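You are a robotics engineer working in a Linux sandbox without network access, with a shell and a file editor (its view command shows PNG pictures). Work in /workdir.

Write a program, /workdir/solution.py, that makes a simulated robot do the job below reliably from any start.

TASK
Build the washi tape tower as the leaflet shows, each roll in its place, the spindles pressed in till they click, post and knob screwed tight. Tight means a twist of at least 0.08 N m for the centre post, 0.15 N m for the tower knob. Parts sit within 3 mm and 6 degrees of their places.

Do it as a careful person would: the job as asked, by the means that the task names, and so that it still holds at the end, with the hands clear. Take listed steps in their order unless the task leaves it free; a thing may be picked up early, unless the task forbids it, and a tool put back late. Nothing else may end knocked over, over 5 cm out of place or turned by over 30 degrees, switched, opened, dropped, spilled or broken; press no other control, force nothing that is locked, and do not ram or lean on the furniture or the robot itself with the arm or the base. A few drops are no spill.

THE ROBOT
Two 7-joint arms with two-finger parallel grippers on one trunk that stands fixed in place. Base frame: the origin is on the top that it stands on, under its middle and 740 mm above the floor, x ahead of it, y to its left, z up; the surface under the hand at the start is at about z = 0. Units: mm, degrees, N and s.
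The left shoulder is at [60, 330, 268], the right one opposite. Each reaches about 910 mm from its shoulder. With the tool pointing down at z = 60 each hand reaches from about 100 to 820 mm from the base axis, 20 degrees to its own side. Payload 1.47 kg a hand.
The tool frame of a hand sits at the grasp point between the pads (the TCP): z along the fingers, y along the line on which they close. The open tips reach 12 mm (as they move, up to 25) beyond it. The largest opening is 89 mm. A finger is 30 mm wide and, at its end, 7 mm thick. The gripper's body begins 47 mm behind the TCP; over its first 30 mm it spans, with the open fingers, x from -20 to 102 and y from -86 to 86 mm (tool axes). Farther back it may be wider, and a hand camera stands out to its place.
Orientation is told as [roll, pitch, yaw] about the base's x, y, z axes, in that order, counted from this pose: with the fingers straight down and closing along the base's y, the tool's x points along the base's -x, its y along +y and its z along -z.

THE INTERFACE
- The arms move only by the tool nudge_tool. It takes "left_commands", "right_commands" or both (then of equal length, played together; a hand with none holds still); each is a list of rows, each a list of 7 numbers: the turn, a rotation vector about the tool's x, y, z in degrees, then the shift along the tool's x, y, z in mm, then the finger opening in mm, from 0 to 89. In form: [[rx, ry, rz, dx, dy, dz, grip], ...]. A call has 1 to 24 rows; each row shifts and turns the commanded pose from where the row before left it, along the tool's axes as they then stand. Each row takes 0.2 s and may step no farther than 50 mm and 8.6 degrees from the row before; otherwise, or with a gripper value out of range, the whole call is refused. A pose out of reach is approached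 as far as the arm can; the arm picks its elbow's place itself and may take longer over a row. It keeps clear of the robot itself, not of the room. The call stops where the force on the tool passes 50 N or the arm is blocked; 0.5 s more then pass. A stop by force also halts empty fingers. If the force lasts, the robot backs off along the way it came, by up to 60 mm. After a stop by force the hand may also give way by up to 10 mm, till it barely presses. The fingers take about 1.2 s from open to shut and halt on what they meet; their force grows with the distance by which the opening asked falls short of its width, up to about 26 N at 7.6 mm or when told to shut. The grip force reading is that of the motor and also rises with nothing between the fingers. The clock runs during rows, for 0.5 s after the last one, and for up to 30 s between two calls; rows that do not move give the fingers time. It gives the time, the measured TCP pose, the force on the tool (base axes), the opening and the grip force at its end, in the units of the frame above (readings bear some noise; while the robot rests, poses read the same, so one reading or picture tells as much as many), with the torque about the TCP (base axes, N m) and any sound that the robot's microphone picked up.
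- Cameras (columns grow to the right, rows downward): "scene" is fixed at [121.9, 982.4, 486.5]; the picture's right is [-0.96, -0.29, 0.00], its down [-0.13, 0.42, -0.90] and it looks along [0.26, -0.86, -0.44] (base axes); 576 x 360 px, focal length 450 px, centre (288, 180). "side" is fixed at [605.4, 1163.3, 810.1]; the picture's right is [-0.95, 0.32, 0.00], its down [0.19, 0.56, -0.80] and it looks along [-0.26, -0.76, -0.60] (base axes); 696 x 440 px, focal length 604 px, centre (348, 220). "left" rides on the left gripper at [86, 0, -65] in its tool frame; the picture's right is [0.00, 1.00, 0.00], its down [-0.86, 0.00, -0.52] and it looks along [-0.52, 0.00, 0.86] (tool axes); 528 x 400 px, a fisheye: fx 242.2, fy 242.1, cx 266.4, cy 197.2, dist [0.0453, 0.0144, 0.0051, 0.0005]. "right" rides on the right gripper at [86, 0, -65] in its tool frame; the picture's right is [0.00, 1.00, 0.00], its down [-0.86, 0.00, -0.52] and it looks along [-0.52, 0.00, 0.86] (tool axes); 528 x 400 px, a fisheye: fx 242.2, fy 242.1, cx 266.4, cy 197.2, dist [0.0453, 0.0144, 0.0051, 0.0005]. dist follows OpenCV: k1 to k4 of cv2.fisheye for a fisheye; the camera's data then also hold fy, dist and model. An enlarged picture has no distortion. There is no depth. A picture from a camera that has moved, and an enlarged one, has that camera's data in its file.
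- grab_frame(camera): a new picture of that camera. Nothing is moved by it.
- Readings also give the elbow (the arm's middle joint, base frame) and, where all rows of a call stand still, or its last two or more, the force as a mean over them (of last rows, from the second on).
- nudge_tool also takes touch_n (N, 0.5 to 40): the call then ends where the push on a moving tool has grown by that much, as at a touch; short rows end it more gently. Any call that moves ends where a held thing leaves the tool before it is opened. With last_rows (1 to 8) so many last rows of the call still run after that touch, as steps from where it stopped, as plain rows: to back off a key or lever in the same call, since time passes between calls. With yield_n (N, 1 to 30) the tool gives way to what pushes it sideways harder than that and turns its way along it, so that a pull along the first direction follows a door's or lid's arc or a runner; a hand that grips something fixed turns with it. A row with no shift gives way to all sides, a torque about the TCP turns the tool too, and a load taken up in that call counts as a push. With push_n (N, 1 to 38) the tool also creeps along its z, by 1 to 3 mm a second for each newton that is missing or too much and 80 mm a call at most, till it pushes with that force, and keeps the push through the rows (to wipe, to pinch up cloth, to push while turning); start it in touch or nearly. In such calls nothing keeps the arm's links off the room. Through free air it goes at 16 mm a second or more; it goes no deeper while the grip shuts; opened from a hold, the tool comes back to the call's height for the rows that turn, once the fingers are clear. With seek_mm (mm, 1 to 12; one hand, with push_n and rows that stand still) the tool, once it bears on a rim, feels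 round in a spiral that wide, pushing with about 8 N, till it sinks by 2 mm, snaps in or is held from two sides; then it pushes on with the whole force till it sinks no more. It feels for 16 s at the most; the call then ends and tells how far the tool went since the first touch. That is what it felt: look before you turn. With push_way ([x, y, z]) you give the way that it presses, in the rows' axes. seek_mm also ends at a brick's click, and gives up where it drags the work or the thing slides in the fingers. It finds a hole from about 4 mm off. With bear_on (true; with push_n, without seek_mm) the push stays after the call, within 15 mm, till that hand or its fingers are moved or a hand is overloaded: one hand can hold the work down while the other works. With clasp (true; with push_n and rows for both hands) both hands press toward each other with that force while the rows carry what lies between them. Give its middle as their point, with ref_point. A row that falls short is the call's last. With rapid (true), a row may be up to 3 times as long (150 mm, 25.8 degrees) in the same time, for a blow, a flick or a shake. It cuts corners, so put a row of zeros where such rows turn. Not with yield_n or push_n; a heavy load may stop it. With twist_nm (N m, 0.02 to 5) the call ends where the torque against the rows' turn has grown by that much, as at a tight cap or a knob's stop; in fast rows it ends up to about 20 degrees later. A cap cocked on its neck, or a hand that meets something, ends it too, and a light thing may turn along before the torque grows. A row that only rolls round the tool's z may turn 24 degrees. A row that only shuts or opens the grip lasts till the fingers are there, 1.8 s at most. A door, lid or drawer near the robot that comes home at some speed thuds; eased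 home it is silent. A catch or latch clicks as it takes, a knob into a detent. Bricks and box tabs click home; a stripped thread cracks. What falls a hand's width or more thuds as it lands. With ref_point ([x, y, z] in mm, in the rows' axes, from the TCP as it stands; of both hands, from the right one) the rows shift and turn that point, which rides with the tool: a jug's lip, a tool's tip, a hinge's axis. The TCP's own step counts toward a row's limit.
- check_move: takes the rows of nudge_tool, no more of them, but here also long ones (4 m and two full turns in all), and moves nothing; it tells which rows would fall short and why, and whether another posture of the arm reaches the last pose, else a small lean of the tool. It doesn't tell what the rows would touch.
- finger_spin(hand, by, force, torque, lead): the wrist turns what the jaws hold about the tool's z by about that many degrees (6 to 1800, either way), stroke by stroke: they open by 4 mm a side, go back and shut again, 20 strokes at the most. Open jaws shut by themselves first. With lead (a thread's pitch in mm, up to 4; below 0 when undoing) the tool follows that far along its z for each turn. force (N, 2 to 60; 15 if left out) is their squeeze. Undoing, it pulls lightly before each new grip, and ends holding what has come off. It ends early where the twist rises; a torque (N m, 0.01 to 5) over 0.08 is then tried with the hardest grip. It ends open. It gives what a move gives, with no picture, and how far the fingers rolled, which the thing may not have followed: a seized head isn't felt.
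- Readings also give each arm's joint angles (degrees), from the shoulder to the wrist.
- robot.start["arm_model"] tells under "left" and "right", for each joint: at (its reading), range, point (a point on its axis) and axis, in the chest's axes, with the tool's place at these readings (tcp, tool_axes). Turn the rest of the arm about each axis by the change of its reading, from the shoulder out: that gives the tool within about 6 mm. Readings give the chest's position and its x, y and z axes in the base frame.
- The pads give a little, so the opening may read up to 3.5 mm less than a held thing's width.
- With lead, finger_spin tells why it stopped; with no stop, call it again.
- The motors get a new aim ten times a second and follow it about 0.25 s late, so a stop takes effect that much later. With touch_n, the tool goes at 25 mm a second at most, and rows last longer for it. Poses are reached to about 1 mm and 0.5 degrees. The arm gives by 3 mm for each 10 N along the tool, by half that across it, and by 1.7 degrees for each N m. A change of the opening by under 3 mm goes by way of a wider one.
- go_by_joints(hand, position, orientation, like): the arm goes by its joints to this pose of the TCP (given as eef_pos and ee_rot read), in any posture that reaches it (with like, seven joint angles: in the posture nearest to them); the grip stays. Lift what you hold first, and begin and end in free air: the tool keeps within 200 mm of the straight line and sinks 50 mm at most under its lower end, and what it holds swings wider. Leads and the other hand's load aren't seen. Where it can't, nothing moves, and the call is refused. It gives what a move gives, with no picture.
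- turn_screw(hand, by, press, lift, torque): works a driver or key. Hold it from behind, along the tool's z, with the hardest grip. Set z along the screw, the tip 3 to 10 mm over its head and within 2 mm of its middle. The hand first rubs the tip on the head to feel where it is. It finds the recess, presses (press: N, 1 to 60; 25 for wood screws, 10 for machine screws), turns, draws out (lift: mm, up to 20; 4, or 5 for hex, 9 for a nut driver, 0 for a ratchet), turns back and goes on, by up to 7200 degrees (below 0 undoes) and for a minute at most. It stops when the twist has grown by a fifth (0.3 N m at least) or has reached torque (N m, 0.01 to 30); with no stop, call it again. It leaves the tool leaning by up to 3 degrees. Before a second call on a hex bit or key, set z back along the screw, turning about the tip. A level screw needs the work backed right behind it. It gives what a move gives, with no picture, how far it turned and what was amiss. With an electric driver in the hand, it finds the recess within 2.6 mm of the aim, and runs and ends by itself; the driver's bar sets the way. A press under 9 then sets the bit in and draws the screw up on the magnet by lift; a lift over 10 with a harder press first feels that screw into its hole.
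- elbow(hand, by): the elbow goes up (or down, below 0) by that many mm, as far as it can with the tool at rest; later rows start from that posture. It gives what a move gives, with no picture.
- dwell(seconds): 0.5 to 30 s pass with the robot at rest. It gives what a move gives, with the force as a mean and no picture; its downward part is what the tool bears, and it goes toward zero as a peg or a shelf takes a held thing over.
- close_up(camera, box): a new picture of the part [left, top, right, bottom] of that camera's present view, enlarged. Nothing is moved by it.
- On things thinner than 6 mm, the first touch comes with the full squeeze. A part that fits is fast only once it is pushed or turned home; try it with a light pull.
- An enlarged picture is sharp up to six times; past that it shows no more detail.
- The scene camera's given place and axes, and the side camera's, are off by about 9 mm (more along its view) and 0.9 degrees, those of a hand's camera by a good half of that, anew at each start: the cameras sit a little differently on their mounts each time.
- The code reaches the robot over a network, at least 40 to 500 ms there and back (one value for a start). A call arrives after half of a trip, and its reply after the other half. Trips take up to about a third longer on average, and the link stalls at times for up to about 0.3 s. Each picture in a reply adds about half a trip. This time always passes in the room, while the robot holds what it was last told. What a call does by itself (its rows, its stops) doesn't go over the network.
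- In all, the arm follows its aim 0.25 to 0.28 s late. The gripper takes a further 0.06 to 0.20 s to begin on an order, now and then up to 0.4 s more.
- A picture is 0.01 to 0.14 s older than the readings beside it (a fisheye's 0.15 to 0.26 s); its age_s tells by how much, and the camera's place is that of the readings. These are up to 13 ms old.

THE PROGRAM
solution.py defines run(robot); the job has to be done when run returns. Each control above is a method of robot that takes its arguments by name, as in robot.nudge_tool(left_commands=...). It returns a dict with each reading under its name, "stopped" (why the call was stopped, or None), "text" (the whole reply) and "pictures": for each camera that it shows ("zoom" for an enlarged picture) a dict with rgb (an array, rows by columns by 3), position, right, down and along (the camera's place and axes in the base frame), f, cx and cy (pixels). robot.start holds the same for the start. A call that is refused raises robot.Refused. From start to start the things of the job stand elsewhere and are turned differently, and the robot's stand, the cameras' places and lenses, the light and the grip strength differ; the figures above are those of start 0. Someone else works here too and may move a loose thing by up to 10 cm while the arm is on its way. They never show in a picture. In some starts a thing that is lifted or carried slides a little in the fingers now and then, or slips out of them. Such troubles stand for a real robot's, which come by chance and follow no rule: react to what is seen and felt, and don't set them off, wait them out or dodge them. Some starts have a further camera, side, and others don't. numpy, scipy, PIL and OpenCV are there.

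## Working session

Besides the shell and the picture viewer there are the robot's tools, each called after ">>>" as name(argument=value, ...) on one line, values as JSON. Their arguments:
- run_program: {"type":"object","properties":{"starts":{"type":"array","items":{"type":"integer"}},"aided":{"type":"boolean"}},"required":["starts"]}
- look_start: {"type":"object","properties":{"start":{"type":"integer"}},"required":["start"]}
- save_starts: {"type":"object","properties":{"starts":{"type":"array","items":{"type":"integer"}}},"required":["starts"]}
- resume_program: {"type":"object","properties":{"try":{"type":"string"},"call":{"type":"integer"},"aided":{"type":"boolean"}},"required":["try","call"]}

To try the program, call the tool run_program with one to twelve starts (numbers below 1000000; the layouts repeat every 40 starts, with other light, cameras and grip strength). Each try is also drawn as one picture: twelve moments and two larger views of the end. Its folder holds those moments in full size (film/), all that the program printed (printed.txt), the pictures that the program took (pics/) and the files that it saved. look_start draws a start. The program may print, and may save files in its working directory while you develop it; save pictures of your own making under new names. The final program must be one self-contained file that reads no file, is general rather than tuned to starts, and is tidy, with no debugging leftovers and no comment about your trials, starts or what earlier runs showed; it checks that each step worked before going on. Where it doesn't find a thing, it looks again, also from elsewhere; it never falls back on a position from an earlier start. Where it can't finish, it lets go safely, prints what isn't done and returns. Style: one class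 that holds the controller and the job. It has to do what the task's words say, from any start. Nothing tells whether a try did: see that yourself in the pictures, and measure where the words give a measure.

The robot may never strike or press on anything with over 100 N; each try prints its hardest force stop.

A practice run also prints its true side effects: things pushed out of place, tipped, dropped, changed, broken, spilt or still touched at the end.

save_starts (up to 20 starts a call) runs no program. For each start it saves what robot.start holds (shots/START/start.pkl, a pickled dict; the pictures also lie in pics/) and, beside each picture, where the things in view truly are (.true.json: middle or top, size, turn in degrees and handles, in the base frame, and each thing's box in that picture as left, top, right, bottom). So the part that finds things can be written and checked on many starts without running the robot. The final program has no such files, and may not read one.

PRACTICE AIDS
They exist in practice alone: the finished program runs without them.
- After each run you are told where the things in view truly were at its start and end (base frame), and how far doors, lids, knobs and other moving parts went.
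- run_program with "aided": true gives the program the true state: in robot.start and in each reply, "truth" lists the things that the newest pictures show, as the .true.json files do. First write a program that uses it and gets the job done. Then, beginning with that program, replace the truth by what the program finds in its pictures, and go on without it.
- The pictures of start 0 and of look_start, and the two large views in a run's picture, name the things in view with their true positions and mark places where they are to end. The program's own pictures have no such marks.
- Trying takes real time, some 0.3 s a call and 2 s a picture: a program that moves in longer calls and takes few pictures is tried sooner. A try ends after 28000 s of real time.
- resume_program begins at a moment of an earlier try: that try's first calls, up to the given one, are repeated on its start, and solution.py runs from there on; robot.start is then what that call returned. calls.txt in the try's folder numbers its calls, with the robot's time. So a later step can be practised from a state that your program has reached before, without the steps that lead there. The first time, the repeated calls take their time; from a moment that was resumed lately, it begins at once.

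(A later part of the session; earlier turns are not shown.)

```bash
cd /workdir && cat parts/50_survey.py parts/60_plan.py
```

```text
    # ------------------------------------------------------------------ finding the parts

    def seat(self, part):
        """Where a part's foot belongs."""
        socket = SOCKETS[self.sockets[part.ring]] if part.ring else np.zeros(3)
        return self.base.pos + self.base.rot @ socket + part.height * UP

    def things(self, but=()):
        """All that stands on the table, with the fitted parts where the base has them."""
        for part in self.parts:
            if part.placed:
                part.pos, part.rot = self.seat(part), self.base.rot
        return [thing for thing in (self.base, *self.fixtures, *self.parts)
                if thing.pos is not None and not any(thing is other for other in but)]

    def frame(self):
        """The base and the parts that are fixed to it without play."""
        self.things()
        return [self.base] + [part for part in self.parts if part.placed and part.kind in ("post", "spindle")]

    def viewpoint(self, hand, pos, rot):
        """Travels to a pose, or as near to it as is easy for the arm."""
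        for shoulder, far in ((self.arms[self.other(hand)].shoulder, 2000.0), (self.arms[hand].shoulder, 640.0)):
            radius = np.clip(self.flat(pos - shoulder), 290.0, far)
            pos = self.at_height(shoulder + radius * self.ray(self.heading(pos - shoulder)), pos[2])
        roll = self.wrist_angles(hand, pos, rot)[1]
        rot = self.turn(UP * (np.clip(roll, -150.0, 150.0) - roll)) @ rot
        if not self.reachable(hand, pos, rot):
            return False
        self.travel(hand, pos, rot)
        return True

    def tell_rings(self, view, base, built):
        """Tells the sockets apart by the colours of their rings. Returns False if these are not plain to see."""
        tints = []
        for socket in SOCKETS:
            points = base.pos + self.circle(23.6, 15.0, socket)[:, :3] @ base.rot.T
            points = points[self.visible(view, points, built)]
            if len(points) > 5:
                red, green, _ = np.median(self.sample(view, points[None])[0], 0) + 10.0
                tints.append(np.log(red / green))
        if len(tints) < 3 or np.diff(np.sort(tints)).min() < 0.15:
            return False
        self.sockets = dict(zip(("green", "brown", "red"), np.argsort(tints)))
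        return True

    def find_base(self, hand):
        """Looks for the base till one picture shows it clearly."""
        middle = self.heading(self.base.rot[:, 0])
        poses = [(self.turn(UP * (middle + angle)), 0.0) for angle in range(-60, 60, 6)]
        stands = [(330, 120, 90), (330, 330, -90), (330, 0, -90), (330, 480, 90),
                  (330, -100, 90), (330, 600, -90), (400, 200, 0), (400, -100, 0)]
        if self.base.pos is not None:
            stands = [(*(self.base.pos - 40.0 * self.ray(heading))[:2], heading) for heading in (-90, 0, 70)] + stands
        for x, y, heading in stands:
            if not self.viewpoint(hand, np.array([x, y, 320.0]), self.tool(heading)):
                continue
            base = self.candidates([self.grab(hand)], "base", poses, 1, {})[0]
            view = self.zoom(hand, [base], 15.0)
            built = [self.thing(part.kind, base.pos + base.rot @ socket + part.height * UP)
                     for part in self.parts if part.placed
                     for socket in (SOCKETS if part.ring else np.zeros((1, 3)))]
            quality = self.match([view], [base], [4, 4, 0.5 if self.arms[hand].calibrated else 6, 0, 0, 2], built)
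            self.log("base", base.pos, base.score, quality)
            if quality > 0.5 and (self.parts[4].placed or self.tell_rings(view, base, built)):
                self.base.pos, self.base.rot = self.at_height(base.pos, 0.0), base.rot
                return
        raise RuntimeError("the base is not to be seen")

    def calibrate(self, hand):
        """Finds the error of a hand camera's mount from views of the base from all round."""
        arm, views, rows, places = self.arms[hand], [], [], []
        azimuth = self.heading(self.base.pos - arm.shoulder)
        for roll, height, lean in ((-135, 220, 0), (-45, 260, -25), (45, 200, 0), (135, 280, 0),
                                   (0, 220, -15), (90, 240, 15), (-90, 240, 0)):
            pos = self.at_height(self.base.pos + 30.0 * self.ray(azimuth + roll), height)
            if len(views) == 4 or not self.viewpoint(hand, pos, self.tool(azimuth + roll, lean)):
                continue
            view, seen = self.zoom(hand, [self.base], 15.0), self.thing("base", self.base.pos, self.base.rot)
            others = self.things(but=[self.base])
            if max(self.match([view], [seen], [spread, spread, 5, 0, 0, 2], others) for spread in (8, 3)) > 0.5:
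                views.append(view)
                rows.append(np.hstack([view.axes, -np.eye(3)[:, :2]]))
                places.append(seen.pos)
                self.base.rot = seen.rot
        if len(views) < 3:
            raise RuntimeError("the base is not where it was seen")
        solution = np.linalg.lstsq(np.vstack(rows), -np.concatenate(places), rcond=None)[0]
        arm.mount[:3] += solution[:3]
        self.base.pos = self.at_height(solution[3:], 0.0)
        spread = [2, 2, 0, 0, 0, 1, 4, 4, 4, 0.6, 0.6, 0.6]
        quality = self.match(views, [self.base], spread, self.things(but=[self.base]), search=False)
        self.log("calibrated", hand, quality, self.base.pos, arm.mount)
        if quality < 0.5:
            arm.mount[:] = 0.0
            raise RuntimeError("the views of the base do not agree")
        arm.calibrated = True

    def survey_views(self, shift):
        """Pictures of the whole table round the base, from both directions."""
        views = []
        for x, y, heading in ((90, 330, -70), (-70, 130, -110), (90, -60, -70), (-70, -260, -110), (70, -380, -80),
                              (-90, -230, 80), (90, -50, 70), (-90, 130, 90), (90, 300, 70), (-70, 420, 100)):
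            pos = np.array([np.clip(self.base.pos[0], 310.0, 390.0) + x, self.base.pos[1] + y + shift, 300.0])
            if self.viewpoint("left", pos, self.tool(heading + 0.2 * shift)):
                views.append(self.grab("left"))
        return views

    def middle(self, thing):
        return thing.pos + thing.rot[:, 2] * max(solid[4] for solid in self.shapes[thing.kind].solids) / 2.0

    def identify(self, views, centre, reach):
        """Gives each part that is lost, or stood within reach of centre, the upright place that fits it best."""
        loose = [part for part in self.parts if not part.placed and not part.hand
                 and (part.pos is None or self.flat(part.pos - centre) < reach)]
        x, y = MAP_X[None], MAP_Y[:, None]
        allowed = ((self.bare > 0.35) & (np.hypot(x - self.base.pos[0], y - self.base.pos[1]) > 76.0)
                   & (np.hypot(x - centre[0], y - centre[1]) < reach + 30.0))
        levels, offers, others = {}, [], self.things(but=loose)
        for kind in dict.fromkeys(part.kind for part in loose):
            parts = [part for part in loose if part.kind == kind]
            poses = [(self.turn(UP * angle), IN_HOLDER * (kind == "post"))
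                     for angle in range(0, 120 if kind == "plate" else 1, 6)]
            for thing in self.candidates(views, kind, poses, len(parts) + 3, levels, allowed):
                near = self.near(views, thing.pos)
                if thing.score < 0.2 or not near:
                    continue
                spread = [1.5, 1.5, 0, 0, 0, 3 * (kind == "plate")]
                merit = thing.score + self.match(near, [thing], spread, others, search=kind == "plate")
                colour = thing.colour = self.colour(near, thing, others)
                for part in parts:
                    stayed = part.pos is not None and self.flat(part.pos - thing.pos) < 8.0
                    offers.append((merit - 0.08 * self.mismatch(part, colour) + 0.05 * stayed, part, thing))
        for part in loose:
            self.lose(part)
        for merit, part, thing in sorted(offers, key=lambda offer: -offer[0]):
            taken = any(other.pos is not None and not other.placed and self.overlap(thing, other) for other in self.parts)
            if merit > 0.75 and part.pos is None and not taken:
                part.pos, part.rot = thing.pos, thing.rot
                self.log("  found", part.name, part.pos, part.rot[:, 2], merit, thing.colour, self.mismatch(part, thing.colour))

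    @staticmethod
    def lose(part):
        if part.pos is not None:
            part.last_seen, part.pos = part.pos, None

    def near(self, views, point):
        return [view for view in views if self.flat(point - view.origin) < 1.1 * view.origin[2]]

    def find_fallen(self, part, views):
        """Looks for a part, however it lies, where the table or the base has changed."""
        others, options = self.things(but=[part]), []
        self.mark_changes(views, others)
        grid = np.dstack([*np.meshgrid(MAP_X, MAP_Y), np.full(self.bare.shape, 15.0)])
        changes = cv2.GaussianBlur(self.change_at(views, grid), (0, 0), 6.0) * (self.bare > 0.3)
        for _ in range(3):
            row, column = np.unravel_index(changes.argmax(), changes.shape)
            near = self.near(views, grid[row, column])
            if changes[row, column] < 0.12 or not near:
                break
            self.log("  change", grid[row, column], changes[row, column])
            cv2.circle(changes, (int(column), int(row)), 20, 0.0, -1)
            for tilt, floor, leans in FALLS:
                cover, thing = self.covering(near, part.kind, grid[row, column], tilt, floor)
                if cover < 0.2:
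                    continue
                turned = self.thing(part.kind, 2.0 * self.middle(thing) - thing.pos, thing.rot @ np.diag([-1, 1, -1]))
                for thing in [thing] + [turned] * (tilt > 45 and "roll" not in part.kind):
                    spread = [3, 3, 2 * leans, 4 * leans, 4 * leans, 3]
                    quality = max(self.match(near, [thing], spread, others) for _ in range(2))
                    change = self.change_at(near, thing.pos + self.shapes[part.kind].skin @ thing.rot.T).mean()
                    odd = self.mismatch(part, self.colour(near, thing, others)) if "roll" in part.kind else 0.0
                    if (thing.pos[2] + self.shapes[part.kind].edges[:, :3] @ thing.rot[2]).min() > -2.0:
                        options.append((quality + 0.5 * change - 0.03 * odd - 0.05 * leans, thing, quality, change, odd, tilt, floor))
        options.sort(key=lambda option: -option[0])
        for merit, thing, *rest in options[:4]: self.log("  fallen?", part.name, merit, self.middle(thing), thing.rot[:, 2], rest)
        if options and options[0][0] > 0.7:
            part.pos, part.rot = options[0][1].pos, options[0][1].rot

    def overlap(self, first, second):
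        widths = [70.0 if thing.kind == "plate" else HANDLING[thing.kind][0] for thing in (first, second)]
        return self.flat(self.middle(first) - self.middle(second)) < 0.45 * sum(widths)

    def survey(self):
        """Finds the base and all loose parts; looks again from elsewhere for those it misses."""
        self.set_grip("left", OPEN)
        self.find_base("left")
        if not self.arms["left"].calibrated:
            self.calibrate("left")
        views = []
        for shift in (0.0, 90.0, -90.0):
            views += self.survey_views(shift)
            self.keep("survey", views)
            if self.first_look:
                self.find_again(views, self.base.pos, 1000.0)
            else:
                self.map_table(views)
                self.identify(views, self.base.pos, 1000.0)
            if all(part.pos is not None for part in self.parts):
                break
        if not self.first_look:
            self.first_look = views, [self.thing(thing.kind, thing.pos, thing.rot) for thing in self.things()]
            if self.parts[0].pos is not None:
                self.fixtures.append(self.thing("holder", self.at_height(self.parts[0].pos, 0.0)))

    def find_again(self, views, centre, reach):
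        """Finds the parts round centre anew, upright or fallen."""
        lost = [part for part in self.parts if part.pos is None]
        self.identify(views, centre, reach)
        for part in self.parts:
            if part.pos is None or any(part is other for other in lost):
                self.find_fallen(part, views)

    def seek(self, part):
        """Looks for a lost part round the place where it was, on its seat, and all over the table."""
        hand, views, centre = self.hand, [], part.last_seen
        if centre is not None and self.arms[hand].calibrated:
            self.set_grip(hand, OPEN)
            azimuth = self.heading(centre - self.arms[hand].shoulder)
            for roll in (-120.0, 0.0, 120.0):
                pos = self.at_height(centre + 30.0 * self.ray(azimuth + roll), 250.0)
                if self.viewpoint(hand, *self.keep_back(pos, self.tool(azimuth + roll))):
                    views.append(self.grab(hand))
        if views:
            if self.flat(centre - self.base.pos) < 150.0:
                height = self.height_over_seat(part, 0.44, 1)
                part.placed = height is not None
            self.keep("seek", views)
            if not part.placed:
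                self.find_again(views, centre, 150.0)
        if part.pos is None and not part.placed:
            self.survey()
        if part.pos is None and not part.placed:
            part.placed = self.height_over_seat(part, 0.40) is not None
        if part.pos is None and not part.placed:
            raise LookupError(f"the {part.name} is not to be seen anywhere")
    # ------------------------------------------------------------------ choosing a grasp

    def hand_points(self, gap):
        """Points on the surface of the hand, in the tool frame."""
        clouds = []
        for box in self.hand_boxes(gap):
            spans = [np.linspace(low, high, int((high - low) / 10.0) + 2) for low, high in zip(box[:3], box[3:])]
            grid = np.stack(np.meshgrid(*spans), -1).reshape(-1, 3)
            clouds.append(grid[((grid == box[:3]) | (grid == box[3:])).any(1)])
        return np.vstack(clouds)

    def clearance(self, points, things):
        """The least room between points and the table, leaflets, wall and things."""
        x, y, z = points.T
        room = min((np.interp(y, MAP_Y, self.boards) + 0.55 * z - x).min() - 4.0, self.leaflet + 185.0 - x.max())
        for thing in things:
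            if self.flat(thing.pos - points[0]) > 280.0:
                continue
            for cx, cy, radius, bottom, top in self.shapes[thing.kind].solids:
                upright = thing.rot[2, 2] > 0.9
                for along in [top] if upright else np.linspace(bottom, top, 5):
                    centre = thing.pos + thing.rot @ [cx, cy, along] + (0.0 if upright else radius) * UP
                    room = min(room, np.maximum(self.flat(points - centre) - radius, 4.0 * (z - centre[2])).min())
        return room

    def hands_over(self, point, nearest=208.0):
        """The hands whose wrist can stand over a point."""
        radii = {hand: self.flat(point - arm.shoulder) for hand, arm in self.arms.items()}
        return [hand for hand in radii if nearest < radii[hand] < 700.0 and radii[self.other(hand)] > 260.0]

    def merit(self, hand, pos, rot, cloud, things):
        """How good a pose is for the hand; not above zero if it cannot be used."""
        radius = self.flat(pos - WRIST * rot[:, 2] - self.arms[hand].shoulder)
        roll = abs(self.wrist_angles(hand, pos, rot)[1])
        points = pos + cloud @ rot.T
        if (hand not in self.hands_over(pos - WRIST * rot[:, 2]) or roll > 160.0
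                or points[cloud[:, 2] < -30.0, 2].min() < 6.0):
            return 0.0
        ease = 1.0 - roll / 700.0 - max(240.0 - radius, radius - 675.0, 0.0) / 60.0
        return (min(self.clearance(points, things), 25.0) - 3.0) * ease

    def grip_pose(self, part, rot, out):
        """Where the TCP stands to grip a part with these tool axes, out from the usual point on its axis."""
        axis, tip = part.rot[:, 2], self.tips(part.width)
        slope = rot[:, 0] @ axis
        touch = np.clip(-16.0 * slope, -8.0, 8.0)
        point = part.pos + axis * (part.depth + (15.5 - abs(touch)) * abs(slope))
        pos = point - rot @ [touch, 0.0, tip]
        if rot[:, 2] @ axis > -0.65:
            point = self.middle(part)
            pos = point - (tip - 8.0) * rot[:, 2]
        floor = max(point[2] - part.width / 2.0, 0.0) if axis[2] < 0.5 else 0.0
        lowest = pos[2] + tip * rot[2, 2] - 15.5 * abs(rot[2, 0])
        return pos + part.rot @ out + max(floor + 2.0 - lowest, 0.0) * UP

    def grips(self, part, lean):
        """The tool axes and offsets with which a part can be gripped at this lean."""
        if part.kind == "plate":
            return [(self.tool(self.heading(part.rot @ socket) + about, lean), 0.6 * socket)
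                    for socket in SOCKETS for about in (0.0, 180.0)]
        if self.upright(part):
            return [(self.tool(heading, lean), np.zeros(3)) for heading in range(0, 360, 15)]
        slides = (0.0, -20.0, 18.0) if part.kind in ("post", "spindle") and abs(lean) < 40.0 else (0.0,)
        return [(self.tool(self.heading(part.rot[:, 2]) + about, lean), slide * UP)
                for about in (180.0, 0.0) for slide in slides]

    @staticmethod
    def upright(part):
        return part.rot[2, 2] > 0.995

    def seats(self, part):
        """The poses, alike for its shape, in which a part is brought to its seat."""
        return [self.thing(part.kind, self.seat(part) + 3.0 * UP, self.base.rot @ self.turn(UP * angle))
                for angle in range(0, 360, 120 if part.kind == "plate" else 15)]

    def stands(self, part):
        """Upright poses of a part on free spots of the table."""
        return [self.thing(part.kind, spot, self.turn(UP * angle))
                for spot in self.free_spots() for angle in range(0, 360, 30)]

    def beds(self, part):
        """Lying poses of a part on free spots, from which a leaning hand can stand it up."""
        beds, cloud, things = [], self.hand_points(part.width + 20.0), self.things(but=[part])
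        for spot in self.free_spots():
            for angle in self.heading(spot - self.arms["left"].shoulder) + np.array([-130, -100, -70, 70, 100, 130]):
                bed = SimpleNamespace(**vars(part))
                bed.pos, bed.rot = spot + part.width / 2.0 * UP, self.turn(UP * angle) @ LYING
                bed.pos = bed.pos + self.at_height(spot - self.middle(bed), 0.0)
                rot, out = self.grips(bed, -55.0)[0]
                pos = self.grip_pose(bed, rot, out)
                if self.merit("left", pos, rot, cloud, things) > 6.0 and self.reachable("left", pos, rot):
                    beds.append(bed)
        return beds

    def placing(self, hand, part, in_hand, rests, least=0.0):
        """The best of some poses for a part that lies like this in a hand, with the tool's axes."""
        cloud, things, options = self.hand_points(part.width + 10.0), self.things(but=[part]), []
        for rest in rests:
            rot = rest.rot @ in_hand[1].T
            pos = rest.pos - rot @ in_hand[0]
            if rot[2, 2] > -0.5:
                continue
            beside = [thing for thing in things if thing is self.base or self.flat(thing.pos - rest.pos) > 5.0]
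            in_sight = self.in_sight(pos + rot @ CAMERA_AT, (rest.pos + 12.0 * UP)[None], beside)[0]
            options.append((self.merit(hand, pos, rot, cloud, beside) * (1.0 if in_sight else 0.5), rest, pos, rot))
        for merit, rest, pos, rot in sorted(options, key=lambda option: -option[0])[:4]:
            if merit > least and self.reachable(hand, pos, rot):
                return rest, rot
        return None

    def plan(self, part, rests, leans):
        """Chooses a hand and a grip with which a part can be taken to one of some poses."""
        things, cloud = self.things(but=[part]), self.hand_points(part.width + 20.0)
        for least in (9.0, 0.0):
            for lean in leans:
                for hand in self.arms:
                    picks = [(self.grip_pose(part, rot, out), rot, out) for rot, out in self.grips(part, lean)]
                    picks = [(self.merit(hand, *pick[:2], cloud, things), *pick) for pick in picks]
                    for merit, pos, rot, out in sorted(picks, key=lambda pick: -pick[0])[:6]:
                        in_hand = rot.T @ (part.pos - pos), rot.T @ part.rot
                        if (merit > least and self.reachable(hand, pos, rot)
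                                and self.placing(hand, part, in_hand, rests, least / 3.0)):
                            self.log("plan", part.name, hand, "lean", lean, "heading", self.heading(rot[:, 0]), merit)
                            return hand, rot, out
        return None

    def free_spots(self):
        """Places on the bare table, far from all things, from where a part is easily taken."""
        x, y = np.meshgrid(MAP_X[::10], MAP_Y[::10])
        spots = np.dstack([x, y, 0.0 * x])[(self.bare[::10, ::10] > 0.8) & (x < self.leaflet - 60.0)]
        radii = np.array([self.flat(spots - arm.shoulder) for arm in self.arms.values()])
        spots = spots[(radii.min(0) > 260.0) & (radii[0] < 640.0) & (spots[:, 0] > 150.0)
                      & (self.flat(spots - self.base.pos) < 330.0)]
        room = np.min([self.flat(spots - self.middle(thing)) - (75.0 if thing.kind in ("base", "plate", "column") else 35.0)
                       for thing in self.things()], 0)
        chosen = []
        for spot in spots[np.argsort(-room)][:max(int((room > 45.0).sum()), 1)]:
            if all(self.flat(spot - other) > 90.0 for other in chosen):
                chosen.append(spot)
        return chosen[:4]
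```

```bash
cd /workdir && sed -n 1,290p parts/70_job.py
```

```text
    # ------------------------------------------------------------------ handling a part

    def hold(self, part):
        """Notes how a part lies in its hand."""
        pos, rot = self.pose(part.hand)
        part.in_hand = rot.T @ (part.pos - pos), rot.T @ part.rot

    def holds(self, part):
        return part.hand is not None and abs(self.gap(part.hand) - part.width) < 5.0

    def track(self, part):
        """Brings the place of a held part up to date."""
        pos, rot = self.pose(part.hand)
        part.pos, part.rot = pos + rot @ part.in_hand[0], rot @ part.in_hand[1]
        if not self.holds(part):
            raise RuntimeError("it is not in the fingers")

    def descend(self, hand, z, limit):
        """Lowers the tool to a height. Returns False if it touches something before that."""
        tare = self.force(hand)
        for _ in range(4):
            before = self.pose(hand)[0][2]
            if not self.shift(hand, (z - self.arms[hand].aim[0][2]) * UP, step=5.0, touch_n=limit):
                return True
            self.follow(hand, [], rest=3)
            self.log("touch", self.pose(hand)[0], self.force(hand) - tare)
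            if (self.force(hand) - tare)[2] > 1.2 or self.pose(hand)[0][2] > before - 0.4:
                break
        return False

    def close_in(self, hand, pos):
        """Lowers the open fingers round a part."""
        self.descend(hand, pos[2] + 6.0, 4.0)
        if self.pose(hand)[0][2] < pos[2] + 9.0:
            self.shift(hand, pos - self.pose(hand)[0], step=3.0, rest=3, touch_n=4.0)
        if self.pose(hand)[0][2] > pos[2] + 2.5:
            raise RuntimeError("the fingers met something on their way down")

    def grip(self, part, hand):
        """Shuts the fingers on a part, which they bring into their middle."""
        self.set_grip(hand, 0.0)
        pos, rot = self.pose(hand)
        part.pos = part.pos - rot[:, 1] * (rot[:, 1] @ (part.pos - pos))
        part.hand, part.slid = hand, False
        self.hold(part)
        self.log("gripped", self.gap(hand), self.state[hand + "_grasp_force"], part.in_hand[0])
        self.track(part)

    def ready(self, hand, opening):
        if not self.arms[hand].calibrated:
            self.set_grip(hand, OPEN)
            self.calibrate(hand)
        self.arms[hand].grip = opening

    def grasp(self, part, hand, rot, out):
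        """Looks at a part from close by and grips it."""
        self.ready(hand, part.width + 20.0)
        grasp, turns = part.rot.T @ rot, part.kind == "plate" or not self.upright(part)
        self.travel(hand, self.grip_pose(part, rot, out) + 55.0 * UP, rot)
        view, seen = self.zoom(hand, [part], 16.0), self.thing(part.kind, part.pos, part.rot)
        quality = self.match([view], [seen], [3, 3, 0.1, 0, 0, 3 * turns], self.things(but=[part]))
        self.log("pick", part.name, seen.pos, seen.pos - part.pos, "q", quality)
        self.keep("pick", [view], [seen])
        if quality < 0.28:
            raise RuntimeError("it is not where it was seen")
        part.pos, part.rot, rot = self.at_height(seen.pos, part.pos[2]), seen.rot, seen.rot @ grasp
        pos = self.grip_pose(part, rot, out)
        self.arrive(hand, [(pos + 45.0 * UP, rot)], rest=3)
        self.close_in(hand, pos)
        self.grip(part, hand)

    def line_up(self, part, foot, rot):
        """The tool pose near these axes that holds a part upright with its foot at a point."""
        offset, held = part.in_hand
        if part.kind == "plate":
            turn = self.heading((self.base.rot.T @ rot @ held)[:, 0])
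            rot = self.base.rot @ self.turn(UP * 120.0 * np.round(turn / 120.0)) @ held.T
        else:
            tilt = np.degrees(np.cross((rot @ held)[:, 2], UP))
            rot = self.turn(tilt) @ rot if np.linalg.norm(tilt) > 0.5 else rot
        return foot - rot @ offset, rot

    def carry(self, part, rests, rise):
        """Takes a held part to the best of some poses, so much higher. Returns that pose."""
        found = self.placing(part.hand, part, part.in_hand, rests)
        if not found:
            raise RuntimeError("the hand finds no room to set it down")
        rest, rot = found
        self.travel(part.hand, rest.pos + rise * UP - rot @ part.in_hand[0], rot,
                    130.0 + np.linalg.norm(part.in_hand[0]))
        self.track(part)
        return rest

    def measure_tower(self, view):
        """Finds where the base stands now, which may have been pushed a little or turned."""
        frame, foot, best = self.frame(), self.at_height(self.base.pos, 0.0), (0.0, None)
        for angle in sorted(range(-56, 57, 7), key=abs):
            turn = self.turn(UP * angle)
            seen = [self.thing(thing.kind, foot + turn @ (thing.pos - self.base.pos), turn @ thing.rot)
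                    for thing in frame]
            quality = self.match([view], seen, [2.5, 2.5, 0.2, 0, 0, 2], self.things(but=frame))
            best = max(best, (quality, seen[0]), key=lambda found: found[0])
            if quality > 0.52:
                break
        self.log("  tower", best[1] and best[1].pos, best[1] and best[1].pos - self.base.pos, angle, best[1] and self.heading(best[1].rot[:, 0]), "q", best[0])
        self.base_lost = best[0] < 0.42
        if self.base_lost:
            raise RuntimeError("the base is not where it was seen")
        self.base.pos, self.base.rot = best[1].pos, best[1].rot
        if not self.parts[1].placed:
            self.tell_rings(view, self.base, self.things(but=[self.base]))

    def measure_held(self, view, part, may_slide=True):
        """Finds how a part really lies in the fingers, in which it may have slid or turned."""
        self.track(part)
        others, roll = self.things(but=[part]), 0.5 * (part.kind == "plate")
        axes = self.tool(self.heading(view.tool[1][:, 1]) + 90.0)
        best = self.thing(part.kind, part.pos, part.rot)
        least = self.match([view], [best], [0.8 if may_slide else 1.5, 0.4, 0.05, 0.2, 0.4 if may_slide else 0.8, roll], others, axes)
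        self.log("     held", axes.T @ (best.pos - part.pos), self.turn_vector(axes.T @ best.rot @ part.rot.T @ axes), least)
        if least < 0.3:
            best = part
        for drop, spread in ((0.0, 2.0), (7.0, 2.0), (14.0, 2.0), (21.0, 2.0), (4.0, 6.0)) if may_slide else ():
            seen = self.thing(part.kind, part.pos - drop * UP, part.rot)
            quality = self.match([view], [seen], [spread, 0.4, spread + 1.0, 0.2, spread + 1.0, roll], others, axes)
            turned = np.linalg.norm(self.turn_vector(seen.rot @ part.rot.T))
            if quality > max(least + 0.06, 0.44) and max(part.pos[2] - seen.pos[2], turned) > 4.0:
                best, least, part.slid = seen, quality, True
                self.log("SLID", axes.T @ (best.pos - part.pos), self.turn_vector(axes.T @ best.rot @ part.rot.T @ axes), least)
        part.pos, part.rot = best.pos, best.rot
        self.hold(part)

    def present(self, part):
        """Carries a part over its seat, looks at both and lines them up. Returns the force without a load."""
        hand = part.hand
        self.carry(part, self.seats(part), part.entry + 28.0 - part.height)
        for _ in range(4):
            self.track(part)
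            view = self.zoom(hand, [self.base, part])
            self.keep("present", [view], [part] + self.frame())
            self.measure_held(view, part)
            self.measure_tower(view)
            now, rot = self.arms[hand].aim
            pos, rot = self.line_up(part, self.at_height(self.seat(part), part.entry + 28.0), rot)
            self.arrive(hand, [(pos, rot)], rest=3)
            if np.linalg.norm(pos - now) < 4.0:
                tare = self.force(hand)
                self.descend(hand, pos[2] - 23.0, 3.0)
                return tare
        raise RuntimeError("it does not stay lined up")

    def feel_down(self, part, goal, tare, step=1.6):
        """Lowers a part step by step to goal, giving way sideways. Returns False if it bears on something first."""
        for _ in range(30):
            self.track(part)
            force = self.force(part.hand) - tare
            self.log("     ", part.pos - goal, force)
            if force[2] > 2.2:
                return False
            if part.pos[2] < goal[2] + 0.4:
                return True
            if self.flat(force) > 1.0:
                goal = goal + self.at_height(0.2 * force, 0.0)
            way = np.clip((goal - part.pos) * [0.8, 0.8, 1.0], [-1.6, -1.6, -step], 1.6)
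            self.shift(part.hand, way, rest=3)
        return False

    def press(self, hand, tare, load, steps=12):
        """Presses down with a load, and gives way to what pushes the tool sideways."""
        for _ in range(steps):
            force = self.force(hand) - tare
            self.log("     press", self.pose(hand)[0], force)
            if abs(force[2] - load) < 1.0 + 0.12 * load and self.flat(force) < 1.5 + 0.45 * load:
                return
            self.shift(hand, np.clip((force - load * UP) * [0.13, 0.13, 0.33], -2.0, 2.0), rest=3)

    def gauge(self, part, tare):
        """Finds how far a part that has slid sticks out of the fingers, by a touch beside its hole."""
        hand = part.hand
        self.shift(hand, 12.0 * UP)
        self.track(part)
        beside = self.seat(part) + 5.0 * self.pose(hand)[1][:, 1]
        self.follow(hand, [self.line_up(part, self.at_height(beside, part.pos[2]), self.arms[hand].aim[1])], rest=3)
        self.feel_down(part, self.at_height(beside, part.entry - 12.0), tare)
        part.pos, part.slid = self.at_height(part.pos, part.entry), False
        self.hold(part)

    def enter(self, part, tare):
        """Brings a part into its hole or onto its pins; where it bears on a rim, tries again beside it."""
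        hand, rim = part.hand, 88.5 if part.kind == "plate" else part.entry
        for length, heading in PROBES:
            if part.kind == "spindle" and self.clicks > len(self.spindles()):
                return
            if part.slid:
                self.gauge(part, tare)
            goal = self.at_height(self.seat(part) + length * self.ray(heading), rim - 3.5)
            if self.force(hand)[2] > tare[2] + 1.2:
                self.shift(hand, 3.0 * UP, rest=0)
                lifted = self.at_height(goal, part.pos[2] + 2.5)
                self.follow(hand, [self.line_up(part, lifted, self.arms[hand].aim[1])], rest=3)
            if self.feel_down(part, goal, tare) or part.pos[2] < rim - 2.0:
                return
            self.log("contact", length, heading, part.pos - self.seat(part), part.entry - part.height)
            part.slid = part.pos[2] > part.entry + 3.0
            if part.pos[2] > part.entry + 0.7:
                part.pos = self.at_height(part.pos, part.entry)
                self.hold(part)
            view = self.zoom(hand, [self.base, part])
            self.keep("contact", [view], [part] + self.frame())
            self.measure_held(view, part, False)
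            self.measure_tower(view)
        raise RuntimeError("it does not go in")

    def rise(self, hand):
        pos, rot = self.arms[hand].aim
        self.follow(hand, [(pos + 16.0 * UP, rot)], step=8.0, rest=0)
        self.follow(hand, [(self.at_height(pos, max(pos[2] + 50.0, 160.0)), rot)])

    def release(self, part):
        """Opens the fingers a little and takes the hand up and away."""
        hand, part.hand = part.hand, None
        self.set_grip(hand, part.width + 10.0)
        self.rise(hand)

    def put_down(self, part, rests):
        """Sets a held part down on the table."""
        hand = part.hand
        rest = self.carry(part, rests, 40.0)
        self.measure_held(self.zoom(hand, [part], 16.0), part)
        pos, rot = self.arms[hand].aim
        if rest.rot[2, 2] > 0.9 and part.kind != "plate":
            pos, rot = self.line_up(part, rest.pos + 40.0 * UP, rot)
        self.arrive(hand, [(pos - 15.0 * UP, rot)], rest=3)
        tare = self.force(hand)
        self.descend(hand, pos[2] - 38.0, 3.0)
        self.press(hand, tare, 2.5, 6)
        self.press(hand, tare, 0.5, 3)
        self.track(part)
        self.log("put down", part.name, part.pos - rest.pos, part.rot[:, 2])
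        part.pos, part.rot = self.at_height(part.pos, rest.pos[2]), rest.rot
        self.release(part)

    # ------------------------------------------------------------------ the steps of the job

    def take(self, part):
        """Picks a part up so that it can be fitted; stands it up or moves it first where need be."""
        for _ in range(5):
            if part.pos is None:
                self.seek(part)
            if part.placed:
                return
            if self.upright(part):
                ways = [(self.seats, LEANS), (self.stands, LEANS)]
            elif part.rot[2, 2] > 0.7:
                ways = [(self.stands, LEANS + STEEP_LEANS)]
            else:
                ways = [(self.stands, STEEP_LEANS), (self.beds, LEANS + STEEP_LEANS)]
            for poses, leans in ways:
                rests = poses(part)
                grip = self.plan(part, rests, leans)
                if grip:
                    break
            else:
                raise RuntimeError("no hand gets at it")
            self.grasp(part, *grip)
            self.shift(part.hand, 20.0 * UP, step=7.0, rest=0)
            self.track(part)
            if poses == self.seats:
                return
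            self.put_down(part, rests)
        raise RuntimeError("no hand can take it to its seat")

    def insert(self, part):
        """Sets a held part onto its seat and lets go."""
        hand, tare = part.hand, self.present(part)
        if "roll" in part.kind:
            if self.feel_down(part, self.at_height(self.seat(part), 75.0), tare, 3.5):
                lowest = max(part.height + 0.5, 45.0 + part.pos[2] - self.pose(hand)[0][2])
                self.feel_down(part, self.at_height(self.seat(part), lowest), tare, 9.0)
            if part.pos[2] > 76.0:
                raise RuntimeError("it does not go over the spindle")
            part.placed = True
        else:
            self.enter(part, tare)
            part.placed = True
            for load in (5.0, 9.0, 14.0) if part.kind == "spindle" else (3.0,):
                self.press(hand, tare, load)
                if not self.loose_spindles():
                    break
            self.press(hand, tare, 0.0)
```

```bash
cd /workdir && sed -n 290,545p parts/70_job.py; cat parts/90_debug.py exp8.py harness.py
```

```text
            self.press(hand, tare, 0.0)
            self.track(part)
            if part.kind == "spindle" and self.loose_spindles() and part.pos[2] > part.entry - 4.0:
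                part.placed = False
                raise RuntimeError("it does not go into its socket")
        self.log("seated", part.pos - self.seat(part), self.loose_spindles())
        self.release(part)

    def spindles(self):
        return [part for part in self.parts if part.kind == "spindle" and part.placed]

    def loose_spindles(self):
        """How many of the spindles in the base have not been heard to click in."""
        return max(len(self.spindles()) - self.clicks, 0)

    def roll(self, hand):
        return self.wrist_angles(hand, *self.arms[hand].aim)[1]

    def spin(self, hand, roll, speed, lead=0.0, **guard):
        """Rolls the upright tool, and lets it follow a thread of this lead. Returns why it stopped."""
        (pos, rot), angle = self.arms[hand].aim, roll - self.roll(hand)
        poses = [(pos + UP * lead * part / 360.0, self.turn(UP * part) @ rot) for part in angle * np.arange(1, 4) / 3]
        return self.follow(hand, poses, spin=speed, rest=0, **guard)

    def reach_for(self, part, roll):
        """Takes hold of a part on its seat from straight above. Returns the force without a load."""
        standing = SimpleNamespace(**vars(part))
        standing.pos, standing.rot = self.seat(part), self.base.rot
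        for hand in self.hands_over(standing.pos):
            rot = self.tool(self.heading(standing.pos - self.arms[hand].shoulder) + roll)
            if self.reachable(hand, self.grip_pose(standing, rot, np.zeros(3)), rot):
                break
        else:
            raise RuntimeError("no hand can get straight over it")
        self.ready(hand, part.width + 12.0)
        self.travel(hand, self.grip_pose(standing, rot, np.zeros(3)) + 55.0 * UP, rot)
        standing.pos = self.seat(part) + self.check(part) * UP
        standing.pos[:2] = self.seat(part)[:2]
        self.close_in(hand, self.grip_pose(standing, rot, np.zeros(3)))
        tare = self.force(hand)
        self.grip(part, hand)
        self.follow(hand, [], rest=3)
        return tare

    def regrip(self, part, roll, z):
        """Lets go, rolls the hand and takes hold again at a height. Returns the force without a load."""
        hand = part.hand
        self.follow(hand, [(self.pose(hand)[0], self.arms[hand].aim[1])], rest=0)
        self.set_grip(hand, part.width + 9.0)
        self.spin(hand, roll, 20.0)
        self.shift(hand, (z - self.pose(hand)[0][2]) * UP, rest=3)
        tare = self.force(hand)
        self.set_grip(hand, 0.0)
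        self.follow(hand, [], rest=3)
        self.track(part)
        return tare

    def screw(self, part):
        """Screws a part down, stroke by stroke, till more twist than the task asks for is felt twice."""
        tare, hand = self.reach_for(part, 140.0), part.hand
        (most, least, free), z = THREADS[part.kind], self.pose(hand)[0][2]
        twist, felt = None, 0
        for stroke in range(26):
            self.press(hand, tare, 8.0 if twist else 5.0, 6)
            before = self.roll(hand)
            if twist:
                stopped = self.spin(hand, before - 21.0, 0.9, twist_nm=max(twist, least))
                felt += bool(stopped)
                if not stopped:
                    twist = twist - 0.015 if twist > least - 0.02 else None
            else:
                stopped = self.spin(hand, -140.0, 20.0 if part.wound + 280.0 <= free else 5.0, 1.0, twist_nm=0.06)
                part.wound += before - self.roll(hand)
                z -= (before - self.roll(hand)) / 360.0
                twist, felt = most if stopped else None, 0
            self.log("stroke", stroke, before - self.roll(hand), bool(stopped), "twist", twist, felt, self.pose(hand)[0], z, self.force(hand) - tare, self.state[hand + "_moment"][2], self.loose_spindles())
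            self.base.pos = self.at_height(self.pose(hand)[0], 0.0)
            if felt == 2:
                part.fast = True
                return self.press(hand, tare, 0.0, 4)
            tare = self.regrip(part, self.roll(hand) if twist and self.roll(hand) > -110.0 else 140.0, z)
        raise RuntimeError("it does not get tight")

    def loosen(self, part):
        """Undoes a screwed part by most of a turn."""
        tare, hand = self.reach_for(part, -120.0), part.hand
        part.fast = False
        self.press(hand, tare, 10.0)
        self.spin(hand, 120.0, 5.0, 1.0)
        part.wound -= 240.0
        self.base.pos = self.at_height(self.pose(hand)[0], 0.0)
        self.press(hand, tare, 0.0)
        self.release(part)

    def press_home(self, spindle, load):
        """Presses with shut fingers on a spindle, or on the plate where it lies on it."""
        for hand, about in ((hand, about) for hand in self.hands_over(self.base.pos) for about in (0.0, 180.0)):
            out = self.seat(spindle) - self.base.pos
            rot = self.tool(self.heading(out) + about)
            pos = self.at_height(self.base.pos + 0.9 * out, 93.0 + self.tips(0.0))
            if abs(self.wrist_angles(hand, pos, rot)[1]) < 150.0 and self.reachable(hand, pos, rot):
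                break
        else:
            raise RuntimeError("no hand can get straight over a spindle")
        self.ready(hand, 0.0)
        before = self.seat(spindle)
        self.travel(hand, pos + 42.0 * UP, rot, 160.0)
        self.measure_tower(self.zoom(hand, self.frame()))
        self.arrive(hand, [(self.at_height(pos + self.seat(spindle) - before, pos[2] + 10.0), rot)], rest=3)
        tare = self.force(hand)
        self.descend(hand, pos[2], 3.0)
        self.press(hand, tare, load)
        self.press(hand, tare, 0.0, 4)
        self.rise(hand)

    def mend_spindles(self):
        """Presses on the spindles in turn, with the knob undone and harder each round, till all have clicked in."""
        if self.parts[-1].fast:
            self.loosen(self.parts[-1])
        for load in (5.0, 9.0, 14.0):
            for spindle in sorted(self.spindles(), key=lambda part: self.flat(self.seat(part) - self.pose(self.hand)[0])):
                self.press_home(spindle, load)
                self.log("pressed", spindle.name, load, self.loose_spindles())
                if not self.loose_spindles():
                    return
        raise RuntimeError("a spindle does not click in")

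    def height_over_seat(self, part, least, sides=4):
        """Looks for a part on the tower, from so many sides at most. Returns how high it sits, or None."""
        hand = self.hand
        azimuth = self.heading(self.base.pos - self.arms[hand].shoulder)
        for roll in (None, -110.0, 0.0, 110.0)[:sides]:
            if roll is not None and not self.viewpoint(hand, self.at_height(self.seat(part), 190.0), self.tool(azimuth + roll)):
                continue
            view = self.zoom(hand, self.frame() + [self.thing(part.kind, self.seat(part))])
            self.measure_tower(view)
            seen = self.thing(part.kind, self.seat(part) + (0.0 if part.fast else 3.0) * UP, self.base.rot)
            play = 1.2 if "roll" in part.kind else 0.3
            quality = self.match([view], [seen], [play, play, 2, 0, 0, 0], self.things(but=[part]))
            self.keep("inspect", [view], [seen] + self.frame())
            self.log("inspect", part.name, seen.pos - self.seat(part), "q", quality)
            if quality > least:
                return seen.pos[2] - self.seat(part)[2]
        return None

    def check(self, part):
        """Makes sure that a part is on the tower. Returns its height over its seat."""
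        height = self.height_over_seat(part, 0.36)
        if height is None:
            part.pos, part.placed = self.seat(part), False
            raise RuntimeError("it is not seen on the tower")
        return height

    def recover(self, part):
        """Gets the hand into free air after a mishap and notes what has become of the part."""
        hand = self.hand
        if part.placed or part is self.base or not self.holds(part):
            if part.hand is not None:
                part.pos, part.hand = self.pose(hand)[0], None
            if not part.placed:
                self.lose(part)
            self.open_up(hand)
        self.rise(hand)
        if self.base_lost:
            self.find_base(hand)
            self.base_lost = False

    def fit(self, part):
        """Does one step of the leaflet, or what is left of it, and checks it."""
        if part.hand and part.mishaps % 2 == 0:
            self.put_down(part, self.stands(part))
        if not part.placed and not part.hand:
            self.take(part)
        if not part.placed:
            self.insert(part)
        if self.loose_spindles():
            self.check(part)
            self.mend_spindles()
        if not part.fast:
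            self.screw(part)
            self.release(part)
        if self.check(part) > 2.5:
            part.fast = part.kind not in THREADS
            raise RuntimeError("it is not down on its seat")
        if self.loose_spindles():
            raise RuntimeError("a spindle has popped out")

    def persist(self, step, part):
        """Does a step, and tries again where something goes amiss."""
        for part.mishaps in range(9):
            try:
                if part.mishaps:
                    self.recover(part)
                return step(part)
            except (RuntimeError, self.robot.Refused) as mishap:
                print(f"{part.name}: {mishap}")
                self.log("TROUBLE", part.name, mishap, self.pose(self.hand)[0], self.gap(self.hand), self.loose_spindles())
        raise LookupError(f"the step with the {part.name} keeps failing")

    def prepare(self, base):
        """Finds all parts and makes sure that a hand can stand straight over the base."""
        self.park("right")
        self.park("left")
        self.survey()
        if not self.hands_over(base.pos, 232.0):
            self.slide(base)

    def slide(self, base):
        """Pinches the base by its stud and slides it to the nearest free place that a hand gets over."""
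        rim, others = base.pos + self.circle(74.0, 0.0)[:, :3], self.things(but=[base])
        for way in (length * out for length in range(10, 160, 5) for out in self.ray(np.arange(0.0, 360.0, 10.0))):
            if (self.hands_over(base.pos + way, 238.0)
                    and self.clearance(np.vstack([rim + way / 2.0, rim + way]), others) > 5.0):
                grip = self.plan(base, [self.thing("base", base.pos + way, base.rot)], LEANS)
                if grip:
                    break
        else:
            raise LookupError("there is no room for the base within reach")
        self.grasp(base, *grip)
        self.shift(base.hand, way, step=3.0, rest=3)
        self.track(base)
        self.release(base)
        self.measure_tower(self.zoom(self.hand, [base]))
        if not self.hands_over(base.pos, 225.0):
            raise RuntimeError("it has not followed the hand")

    def leave(self):
        """Sets down what is still held and takes both hands clear."""
        try:
            for part in self.parts:
                if self.holds(part) and not part.placed:
                    self.rise(part.hand)
                    self.put_down(part, self.stands(part))
        except (RuntimeError, self.robot.Refused) as mishap:
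            print(f"Setting down failed: {mishap}")
        self.open_up(self.hand)
        try:
            self.park(self.hand)
        except (RuntimeError, self.robot.Refused) as mishap:
            print(f"Parking failed: {mishap}")

    def build(self):
        """Builds the tower, and tells what is not done if that fails."""
        undone = list(self.parts)
        try:
            self.persist(self.prepare, self.base)
            while undone:
                self.persist(self.fit, undone[0])
                undone.pop(0)
            print("The tower is built.")
        except LookupError as reason:
            print(f"Stopped: {reason}. Not done: {', '.join(part.name for part in undone)}.")
        self.leave()

    def log(self, *items):
        def show(item):
            if isinstance(item, (np.ndarray, list)) and len(item) and not isinstance(item[0], str):
                return "[" + " ".join(f"{v:.2f}" for v in item) + "]"
            return f"{item:.3f}" if isinstance(item, (float, np.floating)) else str(item)
        with open("log.txt", "a") as file:
            print(f"{self.state['time']:.0f}", *map(show, items), file=file)

    def keep(self, tag, views, things=()):
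        import copy
        import pickle
        bare = [SimpleNamespace(**{k: v for k, v in vars(view).items() if k not in ("smooth", "plan")}) for view in views]
        for view in bare:
            view.rgb = cv2.imencode(".jpg", np.ascontiguousarray(view.rgb), [cv2.IMWRITE_JPEG_QUALITY, 97, cv2.IMWRITE_JPEG_SAMPLING_FACTOR, cv2.IMWRITE_JPEG_SAMPLING_FACTOR_444])[1]
        with open("kept.pkl", "ab") as file:
            pickle.dump(dict(tag=tag, time=self.state["time"], views=bare, things=copy.deepcopy(list(things)), base=self.base,
                             parts=self.parts, sockets=self.sockets, fixtures=self.fixtures,
                             mount={h: a.mount for h, a in self.arms.items()}), file)



def run(robot):
    TowerBuilder(robot).build()
class Experiment(TowerBuilder):
    dropping = None

    def call(self, control, **options):
        reply = super().call(control, **options)
        for t in reply.get("truth", []) if control in ("grab_frame", "close_up") else []:
            old = self.known.get((t["name"], tuple(t["centre"])))
            if old is None and self.first_look and t["centre"][2] < 60:
                self.log("    truth", t["name"], t["centre"], t["yaw"], t["tilt"])
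            self.known[t["name"], tuple(t["centre"])] = 1
        return reply

    def travel(self, hand, pos, rot, height=190.0):
        part, self.dropping = self.dropping, None
        if part is None or part.hand is None:
            self.dropping = part
            return super().travel(hand, pos, rot, height)
        poses = self.way_to(hand, pos, rot, height)
        k = int(self.random.integers(1, len(poses) - 1))
        self.follow(hand, poses[:k], rest=0)
        self.arms[hand].grip = part.width + 14.0
        self.follow(hand, poses[k:k + 2], rest=1)
        self.log("DROP", part.name, self.pose(hand)[0], k, len(poses))
        self.set_grip(hand, 0.0)
        raise RuntimeError("let go for practice")

    def persist(self, step, part):
        for part.mishaps in range(5):
            try:
                if part.mishaps:
                    self.recover(part)
                return step(part)
            except (RuntimeError, self.robot.Refused) as mishap:
                print(f"{part.name}: {mishap}")
                self.log("TROUBLE", part.name, mishap, self.pose(self.hand)[0], self.gap(self.hand), self.loose_spindles())
                if self.state["time"] > 1250:
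                    break
        raise LookupError(f"the step with the {part.name} keeps failing")

    def aside(self, part):
        if not part.hand:
            self.take(part)
        self.put_down(part, self.stands(part))

    def survey_views(self, shift):
        if shift and self.first_look:
            raise LookupError("not in one survey")
        return super().survey_views(shift)

    def build(self):
        self.known = {}
        self.random = np.random.default_rng(int(abs(self.robot.start["left_eef_pos"][1]) * 10))
        self.persist(self.prepare, self.base)
        self.parts[0].fast = True
        for index in (0, 1, 4, 16, 7):
            part = self.dropping = self.parts[index]
            if self.state["time"] > 1050:
                break
            try:
                self.persist(self.aside if index == 16 or (index > 1 and not self.parts[1].placed) else self.fit, part)
                self.log("DONE", part.name)
            except LookupError as reason:
                print(reason)
                self.log("FAILED", part.name, reason)
                self.leave()
                if part.pos is None and not part.placed:
                    self.parts[index].pos = np.array([2000.0, 0.0, 0.0])
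                part.hand = None
        self.dropping = None
        self.leave()


def run(robot):
    Experiment(robot).build()
import pickle,glob,json,numpy as np,cv2,time,types,sys
from types import SimpleNamespace
from show import montage
def load():
    src=''.join(open(f).read() for f in sorted(glob.glob('/workdir/parts/*.py')))
    open('/workdir/built.py','w').write(src)
    import importlib,built; importlib.reload(built); return built
S=load()
def builder(n=0):
    return S.TowerBuilder(SimpleNamespace(start=pickle.load(open(f'/workdir/shots/{n if n<28 else 0}/start.pkl','rb'))))
def toview(b,p,hand='left',gap=88.8):
    v=b.view(p.get('hand',hand),p); v.tag=p['tag']; v.gap=gap
    if 'rot' in p:
        from lib0 import rmat
        v.tool=(np.array(p['tcp']),rmat(p['rot']))
    else: v.tool=p['tcp']
    return v
def truth(n):
    T={}
    for f in glob.glob(f'/workdir/shots/{n}/pics/*.true.json'):
        for t in json.load(open(f))['things']: T[(t['name'],tuple(t['centre']))]=t
    return list(T.values())
def draw(b,v,things,others=(),k=1,col=(0,255,255)):
    im=cv2.resize(v.rgb[...,::-1],None,fx=k,fy=k,interpolation=cv2.INTER_CUBIC)
    if things:
        P,_=b.outline(v,things,others)
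        for u in b.project(v,P): cv2.circle(im,tuple(np.rint((u+.5)*k-.5).astype(int).tolist()),0 if k==1 else 1,col,-1)
    return im
def survey(run,n):
    b=builder(n); V,base,mount=pickle.load(open(f'/workdir/runs/{run}_start{n}/views.pkl','rb')); b.arms['left'].mount=mount; b.base=base
    return b,V,truth(n)
SURV=[('014',19),('015',0),('015',1),('015',7),('015',24)]
def kept(run):
    f=open(f'/workdir/runs/{run}/kept.pkl','rb'); out=[]
    while True:
        try: k=pickle.load(f)
        except EOFError: break
        for v in k['views']:
            if v.rgb.ndim<3: v.rgb=cv2.imdecode(v.rgb,1)
        out.append(k)
    return out
def restore(k,n=0):
    import copy
    b=builder(n); k=copy.deepcopy({a:c for a,c in k.items() if a!='views'})
    b.base,b.parts,b.sockets,b.fixtures=k['base'],k['parts'],k['sockets'],k['fixtures']
    for h in b.arms: b.arms[h].mount=k['mount'][h]
    b.log=lambda *a:None; b.keep=lambda *a:None
    return b
```

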